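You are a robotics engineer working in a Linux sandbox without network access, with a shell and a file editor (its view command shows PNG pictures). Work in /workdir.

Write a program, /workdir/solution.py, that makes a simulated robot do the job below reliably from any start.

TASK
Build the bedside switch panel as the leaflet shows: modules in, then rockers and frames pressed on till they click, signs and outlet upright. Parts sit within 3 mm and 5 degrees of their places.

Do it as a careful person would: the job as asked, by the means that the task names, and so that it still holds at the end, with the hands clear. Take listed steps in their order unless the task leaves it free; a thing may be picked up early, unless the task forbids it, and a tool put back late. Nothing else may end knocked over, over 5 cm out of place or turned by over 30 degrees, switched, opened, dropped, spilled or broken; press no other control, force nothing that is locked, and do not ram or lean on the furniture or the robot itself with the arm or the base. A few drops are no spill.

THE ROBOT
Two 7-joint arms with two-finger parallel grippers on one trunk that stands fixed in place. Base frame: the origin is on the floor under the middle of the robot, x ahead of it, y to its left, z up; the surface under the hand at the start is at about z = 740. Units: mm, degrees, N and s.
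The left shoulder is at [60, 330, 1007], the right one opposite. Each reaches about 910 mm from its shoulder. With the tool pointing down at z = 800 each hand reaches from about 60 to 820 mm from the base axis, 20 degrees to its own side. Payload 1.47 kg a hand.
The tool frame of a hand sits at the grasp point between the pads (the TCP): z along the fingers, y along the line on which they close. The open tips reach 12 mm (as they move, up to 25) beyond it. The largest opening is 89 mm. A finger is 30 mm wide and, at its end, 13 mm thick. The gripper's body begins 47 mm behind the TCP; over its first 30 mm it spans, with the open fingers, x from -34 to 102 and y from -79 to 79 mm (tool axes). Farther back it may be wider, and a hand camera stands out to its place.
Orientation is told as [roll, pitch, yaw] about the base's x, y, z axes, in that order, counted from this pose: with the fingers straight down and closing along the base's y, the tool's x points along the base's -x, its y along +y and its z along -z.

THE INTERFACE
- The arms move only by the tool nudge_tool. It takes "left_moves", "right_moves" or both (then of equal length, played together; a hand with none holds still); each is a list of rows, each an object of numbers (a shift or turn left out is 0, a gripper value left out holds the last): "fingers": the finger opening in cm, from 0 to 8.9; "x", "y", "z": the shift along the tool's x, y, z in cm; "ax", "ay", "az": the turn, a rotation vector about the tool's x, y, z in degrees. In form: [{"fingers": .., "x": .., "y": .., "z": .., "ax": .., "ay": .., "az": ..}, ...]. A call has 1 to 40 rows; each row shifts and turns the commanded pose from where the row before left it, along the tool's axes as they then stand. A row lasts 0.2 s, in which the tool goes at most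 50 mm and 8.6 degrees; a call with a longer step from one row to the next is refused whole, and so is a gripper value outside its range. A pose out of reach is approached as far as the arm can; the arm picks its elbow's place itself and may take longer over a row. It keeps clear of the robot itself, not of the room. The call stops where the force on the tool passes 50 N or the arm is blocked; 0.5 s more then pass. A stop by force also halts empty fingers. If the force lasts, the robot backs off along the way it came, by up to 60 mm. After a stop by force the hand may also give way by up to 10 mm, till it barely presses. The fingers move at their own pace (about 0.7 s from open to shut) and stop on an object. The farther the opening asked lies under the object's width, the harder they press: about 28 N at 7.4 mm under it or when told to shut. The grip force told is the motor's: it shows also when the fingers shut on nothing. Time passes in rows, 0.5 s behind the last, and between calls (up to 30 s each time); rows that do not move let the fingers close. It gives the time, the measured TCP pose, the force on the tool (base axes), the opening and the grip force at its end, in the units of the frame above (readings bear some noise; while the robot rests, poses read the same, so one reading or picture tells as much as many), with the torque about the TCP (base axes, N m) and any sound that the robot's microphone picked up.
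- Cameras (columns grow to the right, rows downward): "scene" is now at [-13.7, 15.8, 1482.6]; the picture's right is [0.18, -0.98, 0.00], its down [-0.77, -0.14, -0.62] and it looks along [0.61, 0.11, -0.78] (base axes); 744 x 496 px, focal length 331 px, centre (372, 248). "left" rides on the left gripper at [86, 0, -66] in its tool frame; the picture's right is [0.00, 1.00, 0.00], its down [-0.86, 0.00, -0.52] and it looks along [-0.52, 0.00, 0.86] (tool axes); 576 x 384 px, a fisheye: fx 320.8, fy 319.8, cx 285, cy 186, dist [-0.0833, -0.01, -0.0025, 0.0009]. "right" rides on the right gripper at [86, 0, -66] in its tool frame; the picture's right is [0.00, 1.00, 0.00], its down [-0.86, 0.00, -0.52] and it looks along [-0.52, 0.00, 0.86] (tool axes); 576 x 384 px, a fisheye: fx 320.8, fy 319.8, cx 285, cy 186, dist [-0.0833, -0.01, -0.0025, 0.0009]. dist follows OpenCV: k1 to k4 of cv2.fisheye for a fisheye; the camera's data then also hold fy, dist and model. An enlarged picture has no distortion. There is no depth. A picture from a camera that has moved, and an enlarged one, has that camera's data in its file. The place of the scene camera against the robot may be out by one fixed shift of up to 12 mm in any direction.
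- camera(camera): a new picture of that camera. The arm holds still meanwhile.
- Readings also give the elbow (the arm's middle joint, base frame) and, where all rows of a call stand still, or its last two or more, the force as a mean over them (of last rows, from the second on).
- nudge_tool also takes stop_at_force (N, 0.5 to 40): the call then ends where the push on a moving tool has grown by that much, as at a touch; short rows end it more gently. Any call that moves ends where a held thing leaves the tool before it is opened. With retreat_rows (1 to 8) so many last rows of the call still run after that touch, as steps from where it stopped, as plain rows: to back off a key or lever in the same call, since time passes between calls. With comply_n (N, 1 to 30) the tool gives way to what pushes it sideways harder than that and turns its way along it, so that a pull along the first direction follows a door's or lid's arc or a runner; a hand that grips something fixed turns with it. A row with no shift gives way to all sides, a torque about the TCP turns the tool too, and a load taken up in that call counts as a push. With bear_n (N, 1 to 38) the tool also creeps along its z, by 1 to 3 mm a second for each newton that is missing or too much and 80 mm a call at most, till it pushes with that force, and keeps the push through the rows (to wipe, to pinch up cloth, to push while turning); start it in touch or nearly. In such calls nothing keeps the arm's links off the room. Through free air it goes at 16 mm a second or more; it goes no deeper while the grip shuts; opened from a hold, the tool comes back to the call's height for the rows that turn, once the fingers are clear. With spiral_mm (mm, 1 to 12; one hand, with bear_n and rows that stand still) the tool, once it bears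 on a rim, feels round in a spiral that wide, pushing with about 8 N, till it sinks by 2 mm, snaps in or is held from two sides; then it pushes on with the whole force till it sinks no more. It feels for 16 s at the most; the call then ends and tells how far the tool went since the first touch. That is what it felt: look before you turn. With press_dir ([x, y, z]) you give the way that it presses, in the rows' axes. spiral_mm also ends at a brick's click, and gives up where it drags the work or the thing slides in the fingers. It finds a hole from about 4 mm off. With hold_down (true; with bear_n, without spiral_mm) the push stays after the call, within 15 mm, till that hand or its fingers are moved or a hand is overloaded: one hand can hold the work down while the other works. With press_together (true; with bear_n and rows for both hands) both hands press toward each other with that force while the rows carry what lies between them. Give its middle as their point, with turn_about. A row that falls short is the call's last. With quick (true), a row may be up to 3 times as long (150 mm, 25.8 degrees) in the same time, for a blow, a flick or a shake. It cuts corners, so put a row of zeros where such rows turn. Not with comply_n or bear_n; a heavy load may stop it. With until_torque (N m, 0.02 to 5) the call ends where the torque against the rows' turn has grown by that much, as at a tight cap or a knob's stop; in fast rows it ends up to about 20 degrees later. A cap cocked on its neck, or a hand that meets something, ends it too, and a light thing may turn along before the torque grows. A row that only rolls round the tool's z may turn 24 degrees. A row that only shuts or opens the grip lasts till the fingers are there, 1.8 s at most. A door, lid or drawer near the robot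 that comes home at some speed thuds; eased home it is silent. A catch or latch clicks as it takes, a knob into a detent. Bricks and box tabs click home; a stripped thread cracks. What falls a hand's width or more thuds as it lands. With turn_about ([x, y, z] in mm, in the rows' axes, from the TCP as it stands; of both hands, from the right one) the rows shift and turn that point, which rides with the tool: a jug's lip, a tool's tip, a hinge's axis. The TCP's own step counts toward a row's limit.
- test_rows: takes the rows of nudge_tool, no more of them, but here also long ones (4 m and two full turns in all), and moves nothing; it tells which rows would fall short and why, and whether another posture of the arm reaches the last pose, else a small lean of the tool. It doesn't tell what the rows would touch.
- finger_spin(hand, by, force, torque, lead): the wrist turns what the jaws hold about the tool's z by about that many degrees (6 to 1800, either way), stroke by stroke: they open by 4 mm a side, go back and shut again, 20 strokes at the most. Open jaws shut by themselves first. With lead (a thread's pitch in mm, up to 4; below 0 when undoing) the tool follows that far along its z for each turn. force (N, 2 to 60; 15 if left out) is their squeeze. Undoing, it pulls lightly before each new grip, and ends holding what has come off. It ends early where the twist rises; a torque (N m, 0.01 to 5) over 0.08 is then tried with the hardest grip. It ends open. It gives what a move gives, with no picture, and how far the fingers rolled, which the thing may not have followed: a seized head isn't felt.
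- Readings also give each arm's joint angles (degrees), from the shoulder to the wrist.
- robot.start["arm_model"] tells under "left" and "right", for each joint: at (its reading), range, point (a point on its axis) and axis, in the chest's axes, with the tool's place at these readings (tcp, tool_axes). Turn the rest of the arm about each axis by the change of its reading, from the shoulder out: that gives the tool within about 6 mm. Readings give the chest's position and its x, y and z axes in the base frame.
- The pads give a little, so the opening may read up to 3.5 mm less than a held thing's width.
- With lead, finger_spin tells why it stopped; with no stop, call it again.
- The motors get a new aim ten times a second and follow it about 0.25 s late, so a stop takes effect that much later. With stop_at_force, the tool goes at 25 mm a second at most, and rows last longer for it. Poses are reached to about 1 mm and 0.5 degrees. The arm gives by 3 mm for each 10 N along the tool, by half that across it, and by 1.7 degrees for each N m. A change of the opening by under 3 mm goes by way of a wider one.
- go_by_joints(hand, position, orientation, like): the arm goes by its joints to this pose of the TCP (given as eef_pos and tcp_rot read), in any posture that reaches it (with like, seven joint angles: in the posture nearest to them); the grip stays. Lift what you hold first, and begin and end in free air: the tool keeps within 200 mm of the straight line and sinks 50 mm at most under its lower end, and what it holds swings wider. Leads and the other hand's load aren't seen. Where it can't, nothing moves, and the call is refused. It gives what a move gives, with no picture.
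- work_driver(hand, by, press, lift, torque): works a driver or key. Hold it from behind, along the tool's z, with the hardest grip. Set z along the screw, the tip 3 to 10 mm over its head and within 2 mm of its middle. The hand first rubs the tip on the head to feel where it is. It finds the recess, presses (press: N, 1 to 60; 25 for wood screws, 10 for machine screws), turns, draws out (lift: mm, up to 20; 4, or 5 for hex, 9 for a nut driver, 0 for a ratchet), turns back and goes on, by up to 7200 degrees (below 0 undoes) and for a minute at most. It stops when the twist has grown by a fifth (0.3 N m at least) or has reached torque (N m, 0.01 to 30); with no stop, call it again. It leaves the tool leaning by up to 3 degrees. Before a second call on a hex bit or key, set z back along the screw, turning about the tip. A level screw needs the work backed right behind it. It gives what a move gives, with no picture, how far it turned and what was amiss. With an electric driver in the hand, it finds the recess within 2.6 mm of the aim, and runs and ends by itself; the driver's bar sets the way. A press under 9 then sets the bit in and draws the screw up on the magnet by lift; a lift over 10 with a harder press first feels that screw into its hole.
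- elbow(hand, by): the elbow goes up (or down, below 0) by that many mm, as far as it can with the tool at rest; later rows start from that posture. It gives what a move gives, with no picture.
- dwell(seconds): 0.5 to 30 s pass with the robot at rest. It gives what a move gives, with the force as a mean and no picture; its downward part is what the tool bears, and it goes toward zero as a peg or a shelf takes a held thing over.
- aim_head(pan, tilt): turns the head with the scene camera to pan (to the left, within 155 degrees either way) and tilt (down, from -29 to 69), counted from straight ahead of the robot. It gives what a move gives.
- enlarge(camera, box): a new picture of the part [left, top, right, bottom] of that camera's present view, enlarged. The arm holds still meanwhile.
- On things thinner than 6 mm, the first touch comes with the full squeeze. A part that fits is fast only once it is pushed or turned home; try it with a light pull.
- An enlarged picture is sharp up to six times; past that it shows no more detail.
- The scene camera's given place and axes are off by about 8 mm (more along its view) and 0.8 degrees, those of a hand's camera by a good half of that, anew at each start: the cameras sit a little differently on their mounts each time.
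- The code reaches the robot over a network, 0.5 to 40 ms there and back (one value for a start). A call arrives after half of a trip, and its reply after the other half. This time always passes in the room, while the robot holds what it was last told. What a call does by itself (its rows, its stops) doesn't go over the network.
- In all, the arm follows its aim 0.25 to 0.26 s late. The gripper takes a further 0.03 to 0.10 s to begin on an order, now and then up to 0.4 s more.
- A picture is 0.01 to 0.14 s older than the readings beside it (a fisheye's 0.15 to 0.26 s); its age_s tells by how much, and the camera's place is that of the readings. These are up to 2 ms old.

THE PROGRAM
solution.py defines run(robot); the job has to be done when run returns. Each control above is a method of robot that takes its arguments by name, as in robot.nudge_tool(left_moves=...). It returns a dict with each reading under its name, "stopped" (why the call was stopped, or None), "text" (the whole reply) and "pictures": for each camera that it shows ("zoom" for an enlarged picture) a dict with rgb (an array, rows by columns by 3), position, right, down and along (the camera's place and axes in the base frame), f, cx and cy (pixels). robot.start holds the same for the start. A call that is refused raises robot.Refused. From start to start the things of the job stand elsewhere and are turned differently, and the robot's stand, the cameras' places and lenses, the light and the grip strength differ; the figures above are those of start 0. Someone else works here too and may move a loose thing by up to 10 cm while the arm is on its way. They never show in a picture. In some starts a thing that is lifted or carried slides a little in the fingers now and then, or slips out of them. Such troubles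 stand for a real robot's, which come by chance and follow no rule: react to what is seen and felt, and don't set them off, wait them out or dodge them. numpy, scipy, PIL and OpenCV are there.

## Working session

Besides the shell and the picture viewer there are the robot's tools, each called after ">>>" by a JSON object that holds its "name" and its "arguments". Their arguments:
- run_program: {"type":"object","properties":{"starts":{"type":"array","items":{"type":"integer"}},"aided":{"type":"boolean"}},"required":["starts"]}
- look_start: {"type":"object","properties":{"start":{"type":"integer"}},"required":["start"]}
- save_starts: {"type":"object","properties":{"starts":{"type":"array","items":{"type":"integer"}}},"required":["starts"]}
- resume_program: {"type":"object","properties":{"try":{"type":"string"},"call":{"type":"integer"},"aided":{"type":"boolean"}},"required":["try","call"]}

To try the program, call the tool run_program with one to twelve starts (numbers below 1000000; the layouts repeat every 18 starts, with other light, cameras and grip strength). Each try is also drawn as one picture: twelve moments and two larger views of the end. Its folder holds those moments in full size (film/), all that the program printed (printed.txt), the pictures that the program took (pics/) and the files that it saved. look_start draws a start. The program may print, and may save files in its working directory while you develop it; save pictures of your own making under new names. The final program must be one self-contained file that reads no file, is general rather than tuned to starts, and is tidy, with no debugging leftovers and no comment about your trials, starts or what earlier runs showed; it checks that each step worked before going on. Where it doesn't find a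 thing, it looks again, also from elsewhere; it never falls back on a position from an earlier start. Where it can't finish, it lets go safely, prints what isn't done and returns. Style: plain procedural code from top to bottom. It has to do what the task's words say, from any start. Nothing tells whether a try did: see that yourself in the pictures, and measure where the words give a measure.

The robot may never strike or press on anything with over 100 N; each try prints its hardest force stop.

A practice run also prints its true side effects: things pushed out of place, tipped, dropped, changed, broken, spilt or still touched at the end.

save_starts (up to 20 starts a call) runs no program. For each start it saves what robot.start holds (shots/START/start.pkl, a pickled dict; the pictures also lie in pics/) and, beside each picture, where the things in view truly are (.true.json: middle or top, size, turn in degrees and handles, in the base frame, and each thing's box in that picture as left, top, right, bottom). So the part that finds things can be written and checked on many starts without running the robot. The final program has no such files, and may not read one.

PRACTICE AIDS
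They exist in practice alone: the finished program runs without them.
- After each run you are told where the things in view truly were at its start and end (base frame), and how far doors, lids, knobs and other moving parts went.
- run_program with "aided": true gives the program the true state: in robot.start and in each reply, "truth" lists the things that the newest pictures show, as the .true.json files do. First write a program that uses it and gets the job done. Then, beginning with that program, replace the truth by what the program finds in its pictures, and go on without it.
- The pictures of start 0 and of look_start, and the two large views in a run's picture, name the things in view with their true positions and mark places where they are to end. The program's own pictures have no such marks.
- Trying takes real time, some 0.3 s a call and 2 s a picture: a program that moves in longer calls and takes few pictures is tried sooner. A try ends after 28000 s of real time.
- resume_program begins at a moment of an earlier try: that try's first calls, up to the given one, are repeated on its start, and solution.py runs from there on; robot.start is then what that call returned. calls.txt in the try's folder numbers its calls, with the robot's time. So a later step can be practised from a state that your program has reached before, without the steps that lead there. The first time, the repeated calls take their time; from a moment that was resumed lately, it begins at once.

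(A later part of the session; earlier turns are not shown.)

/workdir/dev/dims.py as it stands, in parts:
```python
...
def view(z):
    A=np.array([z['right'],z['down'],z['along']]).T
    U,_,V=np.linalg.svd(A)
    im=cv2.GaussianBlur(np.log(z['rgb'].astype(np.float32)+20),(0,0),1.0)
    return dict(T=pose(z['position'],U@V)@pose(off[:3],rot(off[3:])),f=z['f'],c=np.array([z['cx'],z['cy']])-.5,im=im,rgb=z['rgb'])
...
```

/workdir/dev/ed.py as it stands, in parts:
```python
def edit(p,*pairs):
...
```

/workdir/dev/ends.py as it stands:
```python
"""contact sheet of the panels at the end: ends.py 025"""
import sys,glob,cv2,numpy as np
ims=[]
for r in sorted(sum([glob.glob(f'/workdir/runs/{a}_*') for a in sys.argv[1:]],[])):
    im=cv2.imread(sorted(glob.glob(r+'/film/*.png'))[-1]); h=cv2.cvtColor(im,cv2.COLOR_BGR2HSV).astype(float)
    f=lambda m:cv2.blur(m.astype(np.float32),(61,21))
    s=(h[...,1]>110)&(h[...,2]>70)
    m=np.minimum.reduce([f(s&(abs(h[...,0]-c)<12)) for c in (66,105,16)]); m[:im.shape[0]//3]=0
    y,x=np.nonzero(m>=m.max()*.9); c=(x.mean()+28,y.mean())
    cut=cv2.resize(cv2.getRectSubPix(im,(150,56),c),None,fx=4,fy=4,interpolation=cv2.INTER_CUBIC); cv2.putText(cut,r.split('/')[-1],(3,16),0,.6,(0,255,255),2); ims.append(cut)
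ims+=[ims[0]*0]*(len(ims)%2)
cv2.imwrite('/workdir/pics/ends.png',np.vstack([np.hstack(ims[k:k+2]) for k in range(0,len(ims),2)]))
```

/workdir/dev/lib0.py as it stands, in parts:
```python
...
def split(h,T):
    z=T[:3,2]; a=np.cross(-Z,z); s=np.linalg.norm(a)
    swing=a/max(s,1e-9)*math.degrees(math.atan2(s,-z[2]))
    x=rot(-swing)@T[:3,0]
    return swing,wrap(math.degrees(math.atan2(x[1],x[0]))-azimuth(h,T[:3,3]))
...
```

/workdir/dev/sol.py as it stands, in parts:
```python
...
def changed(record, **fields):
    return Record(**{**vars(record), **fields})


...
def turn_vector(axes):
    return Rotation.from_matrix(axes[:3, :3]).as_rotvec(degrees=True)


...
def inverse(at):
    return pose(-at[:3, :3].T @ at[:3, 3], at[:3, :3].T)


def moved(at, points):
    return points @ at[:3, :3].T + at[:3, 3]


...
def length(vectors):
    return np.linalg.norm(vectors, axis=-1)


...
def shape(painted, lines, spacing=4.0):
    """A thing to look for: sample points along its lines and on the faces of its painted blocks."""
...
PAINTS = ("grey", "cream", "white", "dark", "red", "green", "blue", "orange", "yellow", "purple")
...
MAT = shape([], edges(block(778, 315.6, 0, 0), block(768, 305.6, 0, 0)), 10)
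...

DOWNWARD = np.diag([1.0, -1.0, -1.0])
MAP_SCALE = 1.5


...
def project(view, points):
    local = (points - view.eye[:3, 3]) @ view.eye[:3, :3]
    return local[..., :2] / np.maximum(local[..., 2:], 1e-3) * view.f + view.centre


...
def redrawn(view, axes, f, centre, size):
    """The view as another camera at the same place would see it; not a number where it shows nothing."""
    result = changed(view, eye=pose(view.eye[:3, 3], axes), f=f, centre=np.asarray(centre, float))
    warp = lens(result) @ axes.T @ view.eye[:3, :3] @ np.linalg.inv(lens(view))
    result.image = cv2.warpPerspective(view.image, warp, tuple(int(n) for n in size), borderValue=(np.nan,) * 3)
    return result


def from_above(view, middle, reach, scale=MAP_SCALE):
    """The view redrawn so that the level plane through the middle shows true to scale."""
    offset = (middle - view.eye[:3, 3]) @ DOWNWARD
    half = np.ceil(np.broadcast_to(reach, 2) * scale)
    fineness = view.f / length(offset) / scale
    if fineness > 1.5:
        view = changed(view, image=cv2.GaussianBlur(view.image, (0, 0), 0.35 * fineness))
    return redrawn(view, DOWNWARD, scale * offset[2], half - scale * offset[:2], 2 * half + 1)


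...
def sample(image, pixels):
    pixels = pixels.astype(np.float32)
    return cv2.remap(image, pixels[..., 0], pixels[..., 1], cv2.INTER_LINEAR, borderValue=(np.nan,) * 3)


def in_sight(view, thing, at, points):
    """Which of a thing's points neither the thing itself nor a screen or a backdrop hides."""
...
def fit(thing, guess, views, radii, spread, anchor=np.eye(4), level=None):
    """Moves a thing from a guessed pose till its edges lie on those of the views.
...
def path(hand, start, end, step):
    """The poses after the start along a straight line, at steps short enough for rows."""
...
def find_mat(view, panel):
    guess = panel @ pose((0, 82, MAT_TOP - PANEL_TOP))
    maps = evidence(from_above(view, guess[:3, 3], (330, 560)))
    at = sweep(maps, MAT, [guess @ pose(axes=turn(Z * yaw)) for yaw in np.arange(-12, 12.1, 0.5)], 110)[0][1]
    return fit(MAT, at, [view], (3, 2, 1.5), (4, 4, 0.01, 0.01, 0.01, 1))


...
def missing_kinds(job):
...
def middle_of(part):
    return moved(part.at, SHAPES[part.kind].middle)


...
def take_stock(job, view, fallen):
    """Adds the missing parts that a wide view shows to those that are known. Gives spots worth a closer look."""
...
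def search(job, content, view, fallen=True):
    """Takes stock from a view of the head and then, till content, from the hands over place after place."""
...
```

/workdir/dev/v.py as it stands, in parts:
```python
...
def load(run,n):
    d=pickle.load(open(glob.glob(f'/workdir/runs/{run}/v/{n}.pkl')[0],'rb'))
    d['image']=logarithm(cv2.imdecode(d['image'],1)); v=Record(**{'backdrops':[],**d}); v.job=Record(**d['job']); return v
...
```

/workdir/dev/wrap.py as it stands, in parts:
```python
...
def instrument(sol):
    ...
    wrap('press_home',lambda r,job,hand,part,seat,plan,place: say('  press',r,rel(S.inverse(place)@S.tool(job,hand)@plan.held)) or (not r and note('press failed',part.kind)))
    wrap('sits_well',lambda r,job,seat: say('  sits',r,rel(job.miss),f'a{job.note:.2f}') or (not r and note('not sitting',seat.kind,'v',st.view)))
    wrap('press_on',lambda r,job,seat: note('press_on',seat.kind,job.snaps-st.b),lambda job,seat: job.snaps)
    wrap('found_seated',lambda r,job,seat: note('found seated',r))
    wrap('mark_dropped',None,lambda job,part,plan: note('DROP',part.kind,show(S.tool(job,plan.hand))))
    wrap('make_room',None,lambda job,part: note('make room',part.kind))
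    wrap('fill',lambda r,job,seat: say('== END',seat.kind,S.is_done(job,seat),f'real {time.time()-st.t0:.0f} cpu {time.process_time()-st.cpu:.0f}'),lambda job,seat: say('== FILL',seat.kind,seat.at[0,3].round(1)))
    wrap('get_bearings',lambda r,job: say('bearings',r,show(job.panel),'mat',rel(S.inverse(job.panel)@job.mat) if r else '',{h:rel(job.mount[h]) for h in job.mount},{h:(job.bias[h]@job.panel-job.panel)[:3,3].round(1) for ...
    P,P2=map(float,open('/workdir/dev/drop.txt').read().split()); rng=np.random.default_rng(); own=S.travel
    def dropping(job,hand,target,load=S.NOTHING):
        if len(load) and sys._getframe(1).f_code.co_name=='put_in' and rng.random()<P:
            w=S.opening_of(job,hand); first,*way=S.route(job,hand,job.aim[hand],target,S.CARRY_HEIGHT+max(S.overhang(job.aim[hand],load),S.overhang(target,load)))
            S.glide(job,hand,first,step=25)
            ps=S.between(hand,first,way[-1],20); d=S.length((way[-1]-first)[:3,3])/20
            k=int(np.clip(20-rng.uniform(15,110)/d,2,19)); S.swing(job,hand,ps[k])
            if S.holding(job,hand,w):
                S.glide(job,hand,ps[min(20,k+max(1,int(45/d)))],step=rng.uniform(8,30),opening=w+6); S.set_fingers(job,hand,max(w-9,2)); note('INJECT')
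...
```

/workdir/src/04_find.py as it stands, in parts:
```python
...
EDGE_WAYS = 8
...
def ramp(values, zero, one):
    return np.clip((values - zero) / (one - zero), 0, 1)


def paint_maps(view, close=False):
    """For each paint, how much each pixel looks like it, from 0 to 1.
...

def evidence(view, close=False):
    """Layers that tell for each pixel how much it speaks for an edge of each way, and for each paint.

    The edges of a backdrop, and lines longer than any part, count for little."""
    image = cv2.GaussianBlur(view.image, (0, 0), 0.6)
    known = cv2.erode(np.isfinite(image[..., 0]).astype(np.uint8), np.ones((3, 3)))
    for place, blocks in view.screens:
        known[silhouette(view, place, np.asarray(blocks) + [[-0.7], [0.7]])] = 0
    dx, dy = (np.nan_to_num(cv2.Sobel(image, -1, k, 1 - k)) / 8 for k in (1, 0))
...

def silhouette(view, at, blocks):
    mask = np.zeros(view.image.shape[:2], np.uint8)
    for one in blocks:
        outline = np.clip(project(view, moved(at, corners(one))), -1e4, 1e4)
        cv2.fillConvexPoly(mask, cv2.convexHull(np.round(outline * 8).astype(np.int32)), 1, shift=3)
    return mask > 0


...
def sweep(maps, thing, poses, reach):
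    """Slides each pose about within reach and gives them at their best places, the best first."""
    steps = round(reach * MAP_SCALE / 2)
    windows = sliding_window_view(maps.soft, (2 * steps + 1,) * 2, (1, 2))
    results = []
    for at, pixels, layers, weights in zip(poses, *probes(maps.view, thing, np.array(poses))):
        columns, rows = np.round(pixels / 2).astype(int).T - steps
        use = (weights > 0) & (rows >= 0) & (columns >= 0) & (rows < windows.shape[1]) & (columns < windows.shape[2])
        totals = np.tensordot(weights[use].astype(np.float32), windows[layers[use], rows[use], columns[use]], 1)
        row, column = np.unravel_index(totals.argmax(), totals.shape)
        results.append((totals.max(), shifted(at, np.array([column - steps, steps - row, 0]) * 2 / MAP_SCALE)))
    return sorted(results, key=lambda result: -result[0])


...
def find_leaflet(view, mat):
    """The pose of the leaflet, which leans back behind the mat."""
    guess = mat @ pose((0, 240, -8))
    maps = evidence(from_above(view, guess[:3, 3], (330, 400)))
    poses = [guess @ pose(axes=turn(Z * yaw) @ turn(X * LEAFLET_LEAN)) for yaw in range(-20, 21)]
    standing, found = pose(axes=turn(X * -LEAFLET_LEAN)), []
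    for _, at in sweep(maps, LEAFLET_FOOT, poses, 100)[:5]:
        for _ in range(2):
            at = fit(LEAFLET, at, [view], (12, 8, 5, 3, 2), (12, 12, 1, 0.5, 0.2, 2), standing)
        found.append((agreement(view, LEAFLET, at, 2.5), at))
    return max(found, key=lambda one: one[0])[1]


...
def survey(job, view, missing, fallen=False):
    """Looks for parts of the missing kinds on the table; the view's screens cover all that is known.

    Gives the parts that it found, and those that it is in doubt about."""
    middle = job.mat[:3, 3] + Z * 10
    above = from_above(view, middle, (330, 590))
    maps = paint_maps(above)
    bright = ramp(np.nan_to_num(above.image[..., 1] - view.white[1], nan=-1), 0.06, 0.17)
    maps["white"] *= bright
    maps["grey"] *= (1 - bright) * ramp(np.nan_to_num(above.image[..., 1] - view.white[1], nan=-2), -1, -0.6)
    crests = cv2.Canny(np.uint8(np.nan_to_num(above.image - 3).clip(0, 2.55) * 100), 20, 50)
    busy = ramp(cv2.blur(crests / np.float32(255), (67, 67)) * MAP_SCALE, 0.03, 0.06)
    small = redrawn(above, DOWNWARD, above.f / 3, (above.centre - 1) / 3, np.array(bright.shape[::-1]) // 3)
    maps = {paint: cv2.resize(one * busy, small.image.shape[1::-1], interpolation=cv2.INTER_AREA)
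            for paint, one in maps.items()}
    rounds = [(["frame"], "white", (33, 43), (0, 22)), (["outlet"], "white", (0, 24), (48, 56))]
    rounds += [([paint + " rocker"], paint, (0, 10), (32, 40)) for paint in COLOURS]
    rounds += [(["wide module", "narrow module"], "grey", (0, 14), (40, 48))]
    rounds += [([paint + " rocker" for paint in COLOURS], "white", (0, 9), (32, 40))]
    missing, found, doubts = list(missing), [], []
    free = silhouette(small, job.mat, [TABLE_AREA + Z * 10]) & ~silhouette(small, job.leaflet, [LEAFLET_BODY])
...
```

```bash
cd /workdir; cp dev/sol.py /tmp/sol_old.py; cat > /tmp/e.py <<'E'
import sys; sys.path.insert(0,'/workdir/dev')
from ed import edit
edit('src/03_vision.py',
"DOWNWARD = np.diag([1.0, -1.0, -1.0])\nMAP_SCALE = 1.5\n","DOWNWARD = np.diag([1.0, -1.0, -1.0])\n",
'''def from_above(view, middle, reach, scale=MAP_SCALE):
    """The view redrawn so that the level plane through the middle shows true to scale."""''',
'''def from_above(view, middle, reach, scale=1.5):
    """The view redrawn so that the level plane through the middle shows true to a scale, in pixels a millimetre."""''',
"    return redrawn(view, DOWNWARD, scale * offset[2], half - scale * offset[:2], 2 * half + 1)",
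"    return changed(redrawn(view, DOWNWARD, scale * offset[2], half - scale * offset[:2], 2 * half + 1), scale=scale)")
edit('src/04_find.py',
('def evidence(','def silhouette('),'''def crests_of(view):
    """For each pixel, how plainly an edge runs through it, and which way, from 0 to EDGE_WAYS."""
    image = cv2.GaussianBlur(view.image, (0, 0), 0.6)
    dx, dy = (np.nan_to_num(cv2.Sobel(image, -1, k, 1 - k)) / 8 for k in (1, 0))
    crests = cv2.Canny(*(np.int16(d * 4000) for d in (dx, dy)), 20, 40, L2gradient=True) > 0
    xx, yy, xy = (dx * dx).sum(2), (dy * dy).sum(2), (dx * dy).sum(2)
    return crests * ramp(np.sqrt(xx + yy), 0.008, 0.05), (np.arctan2(2 * xy, xx - yy) / np.pi + 1) * EDGE_WAYS / 2


def evidence(view, close=False):
    """Layers, sharp and soft, that tell for each pixel how much it speaks for an edge of each way and for each paint.

    The edges of a backdrop, and lines longer than any part, count for little."""
    known = cv2.erode(np.isfinite(view.image[..., 0]).astype(np.uint8), np.ones((7, 7)))
    for place, blocks in view.screens:
        known[silhouette(view, place, np.asarray(blocks) + [[-0.7], [0.7]])] = 0
    strength, way = crests_of(view)
    rulings = cv2.HoughLinesP(cv2.dilate(np.uint8(strength > 0.8), np.ones((3, 3))), 1, np.pi / 720, 120,
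                              minLineLength=105 * view.scale, maxLineGap=2) if close else None
    explained = [] if rulings is None else list(rulings.reshape(-1, 2, 2))
    behind, plainness = np.zeros((0, 3)), np.zeros(0)
    for place, thing in view.backdrops:
        shown = in_sight(view, thing, place, thing.points)
        behind = moved(place, thing.points[shown])
        plainness = np.nan_to_num(sample(cv2.dilate(strength, np.ones((3, 3))), project(view, behind)[None])[0])
        ends = project(view, behind[:, None] + (thing.ways[shown] @ place[:3, :3].T)[:, None] * [[-2], [2]])
        explained += list(np.round(ends.clip(-1e4, 1e4)).astype(np.int32))
    explained = cv2.polylines(np.zeros_like(known), explained, False, 1, 3)
    strength = np.where(explained, np.minimum(strength, 0.35), strength)
    clutter = np.minimum(cv2.GaussianBlur(strength, (0, 0), 1.0) * 2.5, 1)
    maps = paint_maps(view, close)
    sharp = np.empty((EDGE_WAYS + len(PAINTS), *known.shape), np.float32)
    for k, paint in enumerate(PAINTS, EDGE_WAYS):
        sharp[k] = (2 * maps.pop(paint) - 1 - clutter * (paint in ("grey", "white"))) * known
    soft = sharp[:, ::2, ::2].copy()
    for k in range(EDGE_WAYS):
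        line = strength * ramp(np.abs((way - k + EDGE_WAYS / 2) % EDGE_WAYS - EDGE_WAYS / 2), 1.4, 0.7)
        sharp[k], wide = ((np.minimum(cv2.GaussianBlur(line, (0, 0), blur) * 2.6 * blur, 1) - 0.4) * known
                          for blur in (1.1, 2.2))
        soft[k] = wide[::2, ::2]
    return Record(view=view, sharp=sharp, soft=soft, known=known, behind=behind, plainness=plainness)


''',
"    steps = round(reach * MAP_SCALE / 2)\n","    pace = 2 / maps.view.scale\n    steps = round(reach / pace)\n",
"steps - row, 0]) * 2 / MAP_SCALE)))","steps - row, 0]) * pace)))",
"maps = evidence(from_above(view, guess[:3, 3], (330, 400)))","maps = evidence(from_above(view, guess[:3, 3], (330, 400), 0.8))",
"above = from_above(view, middle, (330, 590))","above = from_above(view, middle, (330, 590), 1.0)",
"cv2.blur(crests / np.float32(255), (67, 67)) * MAP_SCALE, 0.03, 0.06)","cv2.blur(crests / np.float32(255), (45, 45)), 0.03, 0.06)",
"above.f / 3, (above.centre - 1) / 3, np.array(bright.shape[::-1]) // 3)","above.f / 2, (above.centre - 0.5) / 2, np.array(bright.shape[::-1]) // 2)")
edit('src/06_look.py',
"maps = evidence(from_above(view, guess[:3, 3], (330, 560)))","maps = evidence(from_above(view, guess[:3, 3], (300, 530), 0.8))",
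"return fit(MAT, at, [view], (3, 2, 1.5),","return fit(MAT, at, [view], (4, 3, 2, 1.5),")
E
python3 /tmp/e.py; sh dev/build.sh; awk 'length>120' dev/sol.py; cd dev; python3 t49.py
cat > t50.py <<'E'
"""mat, leaflet and survey on the first head views of stored runs, against what those runs found"""
from v import *
import os,re
cv2.setNumThreads(1)
def one(run):
    v=load(run,1); ns=sorted(int(os.path.basename(p)[:-4]) for p in glob.glob(f'/workdir/runs/{run}/v/[0-9]*.pkl'))
    job=next(x.job for x in (load(run,n) for n in ns[9:]) if x.by in('inspect','examine'))
    v.eye=v.eye@inverse(v.job.mount['scene'])@job.mount['scene']; v.white=job.white['scene']
    m=find_mat(v,job.panel); l=find_leaflet(v,m); old=job.loose; job.loose=[]; job.phantoms=[]
    f=lambda a,b:f'{length((a-b)[:3,3]):.1f}/{length(turn_vector(inverse(a)@b)):.1f}'
    t=time.process_time(); take_stock(job,v,False); t=time.process_time()-t
    bad=[p.kind for p in job.loose if not any(o.kind==p.kind and length(middle_of(o)-middle_of(p))<6 for o in old)]
    m0=re.search(r"stock (\d+)",open(f'/workdir/runs/{run}/log.txt').read())[1]
    return f'{run} mat {f(m,job.mat)} leaflet {f(l,job.leaflet)} n {len(job.loose)} was {m0} differ {bad} missing {missing_kinds(job)} {t:.0f}s'
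if __name__=='__main__':
    from multiprocessing import Pool
    runs=[os.path.basename(p) for a in sys.argv[1:] for p in sorted(glob.glob(f'/workdir/runs/{a}*')) if len(glob.glob(p+'/v/*'))>20]
    for r in Pool(2).imap(one,runs): print(r,flush=True)
E
python3 t50.py 025 030 032
```

```text
2020 dev/sol.py
base rss 91.859375
(1364, 1888, 3) rss 162.3125
sight_panel peak 65 MB rss 218 0.8s
panel_from_afar peak 53 MB rss 218 0.5s
find_mat peak 62 MB rss 218 0.7s
[512.7  89.6 750. ] yaw -90.0 up [-0. -0.  1.] [512.7  89.6 750. ] yaw -90.0 up [-0. -0.  1.]
find_leaflet peak 52 MB rss 218 1.0s
[775.2  97.8 743.3] yaw -88.3 up [-0.87 -0.02  0.5 ] [775.2  97.8 743.3] yaw -88.3 up [-0.87 -0.02  0.5 ]
take_stock peak 95 MB rss 225 19.3s
19
inspect fallen peak 145 MB rss 295 41.6s
inspect fallen frame peak 87 MB rss 295 34.4s
detours peak 8 MB rss 295 1.7s
025_start39 mat 0.0/0.0 leaflet 0.0/0.0 n 19 was 19 differ [] missing [] 13s
025_start42 mat 0.0/0.0 leaflet 3.2/1.4 n 19 was 19 differ ['orange rocker'] missing [] 12s
025_start46 mat 0.0/0.0 leaflet 0.1/0.2 n 19 was 19 differ [] missing [] 11s
025_start48 mat 0.0/0.0 leaflet 0.0/0.0 n 19 was 19 differ [] missing [] 13s
025_start51 mat 0.0/0.0 leaflet 0.0/0.0 n 19 was 19 differ [] missing [] 15s
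025_start53 mat 0.0/0.0 leaflet 0.0/0.3 n 19 was 19 differ [] missing [] 15s
030_start56 mat 0.0/0.0 leaflet 0.0/0.0 n 19 was 19 differ [] missing [] 15s
030_start61 mat 0.0/0.0 leaflet 0.0/0.0 n 19 was 19 differ [] missing [] 15s
030_start64 mat 0.0/0.0 leaflet 0.0/0.0 n 19 was 19 differ [] missing [] 14s
032_start108 mat 0.1/0.0 leaflet 0.0/0.0 n 19 was 19 differ [] missing [] 13s
032_start109 mat 0.0/0.0 leaflet 0.0/0.0 n 19 was 19 differ [] missing [] 15s
032_start111 mat 0.0/0.0 leaflet 0.0/0.0 n 19 was 19 differ [] missing [] 14s
032_start113 mat 0.0/0.0 leaflet 0.0/0.0 n 18 was 18 differ [] missing ['wide module'] 20s
032_start114 mat 0.0/0.0 leaflet 0.0/0.0 n 19 was 19 differ [] missing [] 15s
032_start115 mat 0.0/0.0 leaflet 0.0/0.0 n 18 was 18 differ [] missing ['yellow rocker'] 17s
032_start117 mat 0.0/0.0 leaflet 0.0/0.0 n 19 was 19 differ [] missing [] 15s
032_start118 mat 0.0/0.0 leaflet 0.0/0.0 n 19 was 19 differ ['blue rocker'] missing [] 15s
032_start119 mat 0.0/0.0 leaflet 0.0/0.0 n 18 was 18 differ [] missing ['narrow module'] 18s
```

```bash
cd /workdir; for r in runs/032_*; do [ -f $r/notes.txt ] && echo "== $r" && python3 - $r <<'E'
import sys,re,collections
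n=open(sys.argv[1]+'/notes.txt').read().strip().split('; ')
c=collections.Counter(x for x in n if x in('bear6','spiral','bear14','bear10'))
print(dict(c),[x[:80] for x in n if x not in c and not x.startswith(('refused','short by')) and 'out of reach' not in x])
E
done; python3 dev/ends.py 032
```

```text
== runs/032_start108
{'bear6': 4, 'spiral': 1} ['take failed wide module']
== runs/032_start109
{'bear6': 3, 'spiral': 2} ['take failed narrow module', 'press_on frame 1']
== runs/032_start111
{'bear6': 1} []
== runs/032_start113
{'bear6': 6, 'spiral': 2} ["stock v 9 missing ['wide module']", 'stock v 10 missing []', 'stopped (left hand): the held thing left the tool', 'travel failed left [329.8 203.7 810.6] y90 u[   0    0 -100]', 'DROP green rocker [488.8  95.2 844.7] y-34 u[   0    0 -100]', 'press_on frame 1']
== runs/032_start114
{'bear6': 2, 'spiral': 2, 'bear14': 1, 'bear10': 1} ['line_up refused narrow module', 'press_on yellow rocker 0', 'press_on frame 1']
== runs/032_start115
{} ["stock v 9 missing ['yellow rocker']", 'stock v 10 missing []', 'take failed red rocker']
== runs/032_start117
{'bear6': 1} []
== runs/032_start118
{'bear6': 1} ['take failed blue rocker']
== runs/032_start119
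{} ["stock v 9 missing ['narrow module']", 'stock v 10 missing []', 'heard: pop', 'press_on frame 1']
```

View /workdir/pics/ends.png

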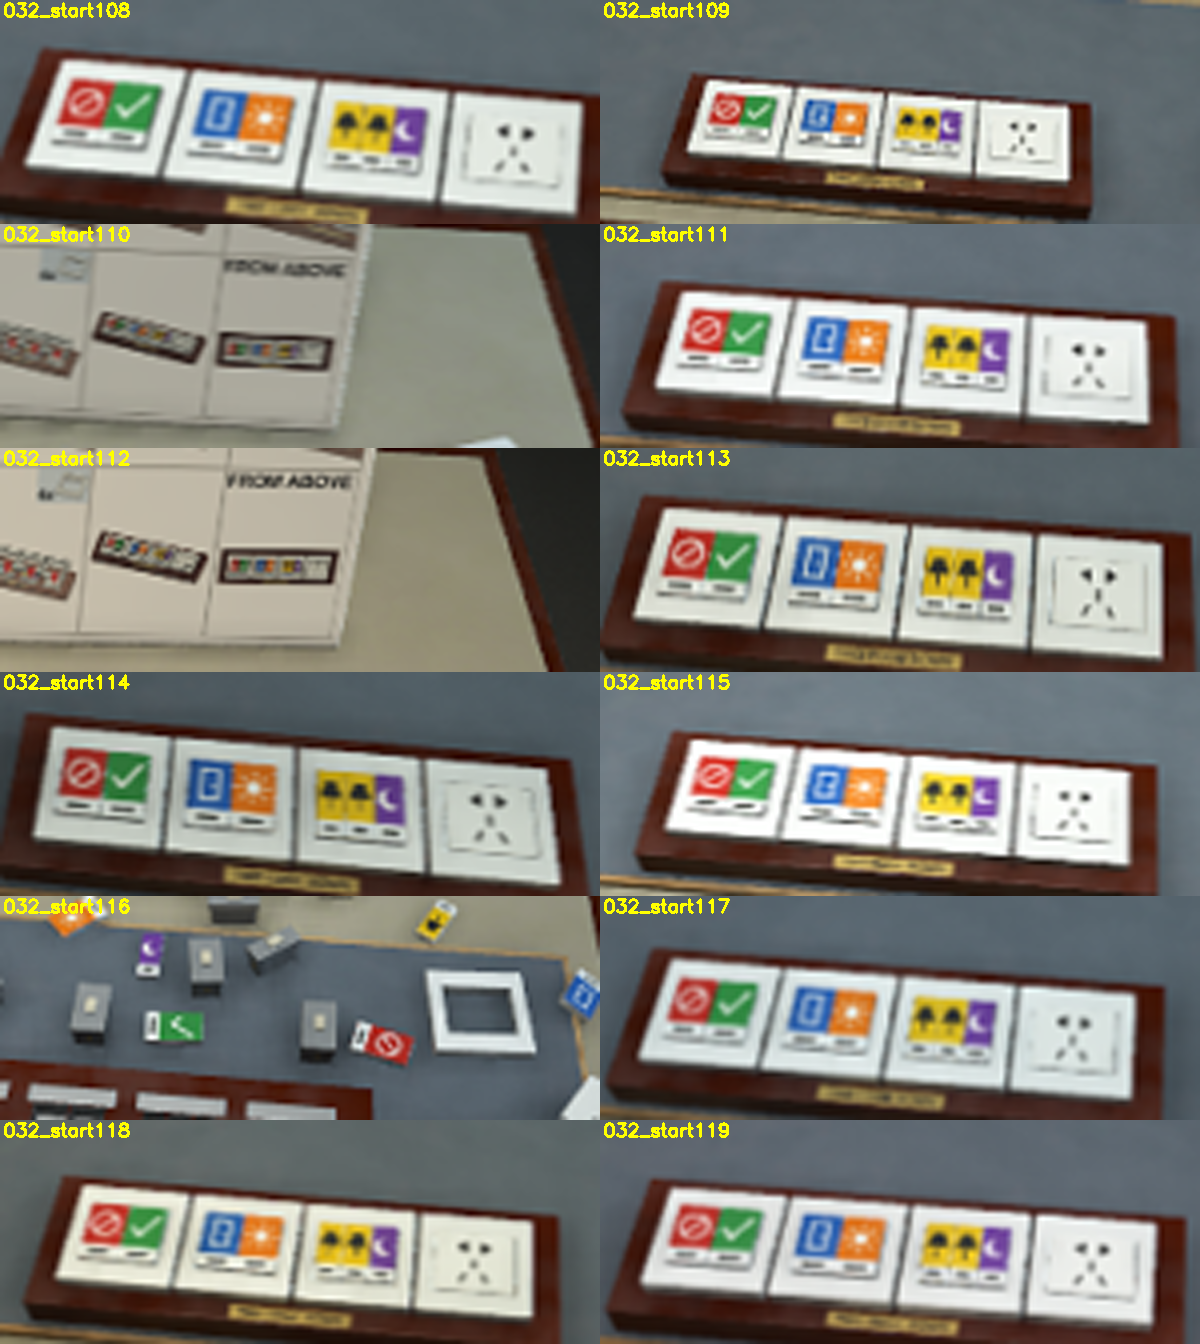

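```bash
cd /workdir; for r in 109 113 114 119; do echo "== $r"; grep -B14 "NOTE press_on" runs/032_start$r/log.txt | grep -v "locate\|plan\|examine" | cut -c1-190; done; for r in 108 109 115 118; do echo "== $r"; grep -B6 -A4 "take failed" runs/032_start$r/log.txt | grep -v locate | cut -c1-190; done
```

```text
== 109
 892.9 c660    lower left 1.0 xy [0.7 0.4]
 894.9 c662    lower left 0.5 xy [-0.1  0.2]
 896.3 c663  take True off [-0.2  0.4  0.7] op 86.0
 902.0 c668   held v 87 [ 1.3  0.5 -0.1] r[-0.4 -0.1  0.3] q0.65 in tool [-1.2  0.6 15.7]
 902.0 c668   seat [-0.7 -0.1  0. ] r[ 0.  0. -0.] a0.99 MISS [ 2.7  1.  44.7] r[-0.3  0.1  0.1]
 904.8 c670    lower left -0.4 xy [ 0.3 -0.4]
 908.7 c676   held v 88 [-0.1 -0.1 -0.2] r[-0.5 -0.2 -0.1] q0.59 in tool [-1.3  0.3 15.9]
 908.7 c676   seat [ 0.1 -0.3  0. ] r[ 0.  0. -0.] a0.97 MISS [ 0.7 -0.7 17.6] r[-0.5 -0.2 -0.1]
 913.6 c682   held v 89 [-0.2 -0.2  0.1] r[0.5 0.2 0.1] q0.60 in tool [-1.3  0.1 16.1]
 913.6 c682   seat [-0.  -0.2  0. ] r[ 0.   0.  -0.1] a0.98 MISS [ 0.3 -0.4 17.5] r[0.4 0.  0.1]
 917.8 c683    lower left 1.8 xy [ 0.5 -0.8]
 917.8 c683   press True [ 0.9 -0.2 -0.4] r[0.4 0.  0.1]
 926.1 c690     nudge_tool ['heard: snap', 'stopped in row 10 (right hand): TOUCH'] F [0.2, 0.2, -0.1] op 58.3
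 926.1 c690    lower left 4.7 xy [ 0.9 -0.5]
 927.0 c691 NOTE press_on frame 1
== 113
 944.3 c706   seat [-0.4 -0.1  0. ] r[0. 0. 0.] a0.95 MISS [-0.5 -0.5 46.1] r[-0.4  0.2  0.2]
 947.1 c708    lower left -0.7 xy [0.3 0.5]
 951.1 c714   held v 94 [ 0.4  0.4 -0.1] r[ 0.1 -0.1 -0. ] q0.68 in tool [-0.3 -0.1 15.2]
 951.1 c714   seat [0.5 0.2 0. ] r[ 0.  0. -0.] a0.98 MISS [-0.5  0.3 17.7] r[ 0.2 -0.3  0.2]
 955.8 c720   held v 95 [-0.2 -0.1 -0.1] r[ 0.3 -0.2 -0. ] q0.66 in tool [-0.5  0.  15.4]
 955.8 c720   seat [0.4 0.  0. ] r[0.  0.  0.1] a0.96 MISS [-0.4 -0.3 18.3] r[ 0.5 -0.4  0.1]
 958.7 c721     nudge_tool ['stopped in row 7 (left hand): TOUCH'] F [0.5, 1.0, 0.3] op 86.2
 958.7 c721    lower left 16.2 xy [ 0.6 -0.6]
 959.8 c722 NOTE bear6
 966.4 c723     nudge_tool ['the left tool went since the first touch: [-1.2, 2.2, -13.7]', 'stopped in row 3 (left hand): it sank and bears again, or is held from two sides'] F [0.9, 0.3, 1
 966.4 c723 NOTE spiral
 966.4 c723   press True [-1.2 -0.6 -0.7] r[ 0.2 -2.4 -0.4]
 974.9 c730     nudge_tool ['heard: snap', 'stopped in row 10 (left hand): TOUCH'] F [0.7, -0.1, 0.8] op 58.2
 974.9 c730    lower left 3.6 xy [ 0.4 -0.6]
 975.8 c731 NOTE press_on frame 1
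== 114
 922.2 c704    lower left -0.1 xy [ 0.2 -0.1]
 923.1 c705  take True off [ 1.2 -0.3  1.1] op 86.0
 929.2 c710   held v 93 [ 0.3 -0.9 -0.1] r[-0.2 -0.6  0.4] q0.66 in tool [-0.6 -0.7 16.1]
 929.2 c710   seat [0.1 0.4 0. ] r[0.  0.  0.3] a0.98 MISS [ 0.2 -0.9 45.5] r[-0.3 -0.5  0.4]
 932.1 c712    lower left 0.6 xy [0.  0.1]
 934.0 c715   held v 94 [-0.2  0.1  0. ] r[-0. -0.  0.] q0.65 in tool [-0.6 -0.6 16.2]
 934.0 c715   seat [-0.6 -0.   0. ] r[ 0.   0.  -0.1] a0.94 MISS [ 0.6 -0.  17.9] r[ 0.1 -0.  -0.2]
 938.8 c721   held v 95 [-0.  -0.1 -0.1] r[ 0.1 -0.   0. ] q0.63 in tool [-0.6 -0.8 16.3]
 938.8 c721   seat [ 0.  -0.1  0. ] r[ 0.   0.  -0.1] a0.97 MISS [ 0.6 -0.  17.8] r[ 0.3 -0.1 -0. ]
 943.0 c722    lower left 2.2 xy [ 0.5 -0.6]
 943.0 c722   press True [ 0.8  0.6 -0.1] r[ 0.3 -0.2 -0. ]
 951.9 c729     nudge_tool ['stopped in row 9 (right hand): TOUCH'] F [0.7, -0.1, 1.1] op 0.4
 951.9 c729    lower left 4.8 xy [-0.  -0.4]
 953.0 c730 NOTE bear10
 953.9 c731 NOTE press_on yellow rocker 0
 961.5 c737     nudge_tool ['heard: snap', 'stopped in row 10 (right hand): TOUCH'] F [0.1, 0.6, -0.3] op 58.1
 961.5 c737    lower left 5.7 xy [0.6 0.1]
 962.4 c738 NOTE press_on frame 1
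== 119
1021.6 c757   held v 98 [-1.1 -1.1 -0.3] r[ 0.1 -0.2 -0.4] q0.65 in tool [ 0.8 -0.7 16.6]
1021.6 c757   seat [-1.   0.4  0. ] r[ 0.  0. -0.] a0.92 MISS [-0.  -1.1 45.1] r[ 0.1 -0.5 -0.3]
1024.6 c759    lower left -0.3 xy [0.2 0.4]
1028.5 c765   held v 99 [-0.1 -0.2  0. ] r[-0.  -0.1 -0.1] q0.68 in tool [ 0.9 -0.8 16.5]
1028.5 c765   seat [-0.6 -0.1  0. ] r[0.  0.  0.1] a0.90 MISS [ 1.   0.4 18.1] r[-0.  -0.2 -0.5]
1033.4 c771   held v 100 [ 0.2 -0.2  0. ] r[-0.  0.  0.] q0.69 in tool [ 0.6 -1.  16.7]
1033.4 c771   seat [ 0.3 -0.2  0. ] r[0. 0. 0.] a0.91 MISS [ 0.   0.3 17.9] r[-0.  -0.1  0.1]
1038.1 c772     nudge_tool ['heard: snap', 'stopped in row 14 (right hand): TOUCH'] F [-0.9, -1.4, -1.1] op 85.9
1038.1 c772    lower left 1.7 xy [-0.5 -0.9]
1038.1 c772   press True [ 1.3 -0.4 -0.9] r[ 0.2 -0.4  0.1]
1038.8 c773     nudge_tool ['heard: pop'] F [0.7, -0.1, 0.0] op 89.0
1038.8 c773 NOTE heard: pop
1046.0 c779     nudge_tool ['heard: snap', 'stopped in row 10 (right hand): TOUCH'] F [0.0, 0.5, 0.7] op 58.0
1046.0 c779    lower left 5.0 xy [0.4 0.2]
1047.0 c780 NOTE press_on frame 1
== 108
 174.0 c112  examine True wide module [550.6 353.9 750.1] y79 u[  0   0 100] moved [ 0.   0.  -0.1]
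 174.0 c112  plan wide module left w48/60  roll76 tilt0 -> roll102 tilt0 SEAT 0.1s
 179.9 c115    lower left 0.3 xy [-0.6 -0.9]
 182.9 c118  take False off [ 0.4 -0.8 40.7] op 61.1
 182.9 c118 NOTE take failed wide module
 182.9 c118  plan wide module left w48/60  roll76 tilt0 -> roll102 tilt0 SEAT 0.2s
== 109
 286.8 c209  examine True narrow module [642.4 124.5 750. ] y28 u[  0   0 100] moved [0.3 0.1 0.1]
 286.8 c209  plan narrow module left w48/60  roll47 tilt0 -> roll-56 tilt0 SEAT 0.3s
 293.7 c212    lower left 0.1 xy [ 0. -0.]
 296.6 c215  take False off [-0.1  0.1 41.1] op 60.8
 296.6 c215 NOTE take failed narrow module
 296.6 c215  plan narrow module left w48/60  roll47 tilt0 -> roll-56 tilt0 SEAT 0.2s
== 115
 395.3 c299  plan red rocker left w50/62  roll-79 tilt-0 -> roll-76 tilt0 SEAT 0.2s
 399.6 c303  examine True red rocker [645.5  45.1 749.9] y-104 u[  0   0 100] moved [-0.1  0.  -0.1]
 399.6 c303  plan red rocker left w50/62  roll-78 tilt0 -> roll-76 tilt0 SEAT 0.3s
 412.2 c306    lower left 0.2 xy [0.1 0.6]
 415.1 c309  take False off [ 0.1  0.4 39.9] op 61.8
 415.1 c309 NOTE take failed red rocker
 415.1 c309  plan red rocker left w50/62  roll-78 tilt0 -> roll-76 tilt0 SEAT 0.2s
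== 118
 489.8 c371  plan blue rocker right w30/40  roll20 tilt0 -> roll0 tilt12 [561.8 -53.  750. ] y119 u[  0   0 100] 0.6s
 498.2 c374  examine True blue rocker [ 684.6 -228.9  745.8] y121 u[20  8 98] moved [ 0.1 -0.4 -1. ]
 498.2 c374  plan blue rocker right w30/40  roll22 tilt0 -> roll0 tilt12 [561.8 -53.  750. ] y119 u[  0   0 100] 0.4s
 506.7 c377    lower left 0.1 xy [-0.4 -1.4]
 509.6 c380  take False off [-0.9 -0.8 40.5] op 39.2
 509.6 c380 NOTE take failed blue rocker
 509.6 c380  plan blue rocker right w30/40  roll22 tilt0 -> roll0 tilt12 [561.8 -53.  750. ] y119 u[  0   0 100] 0.8s
```

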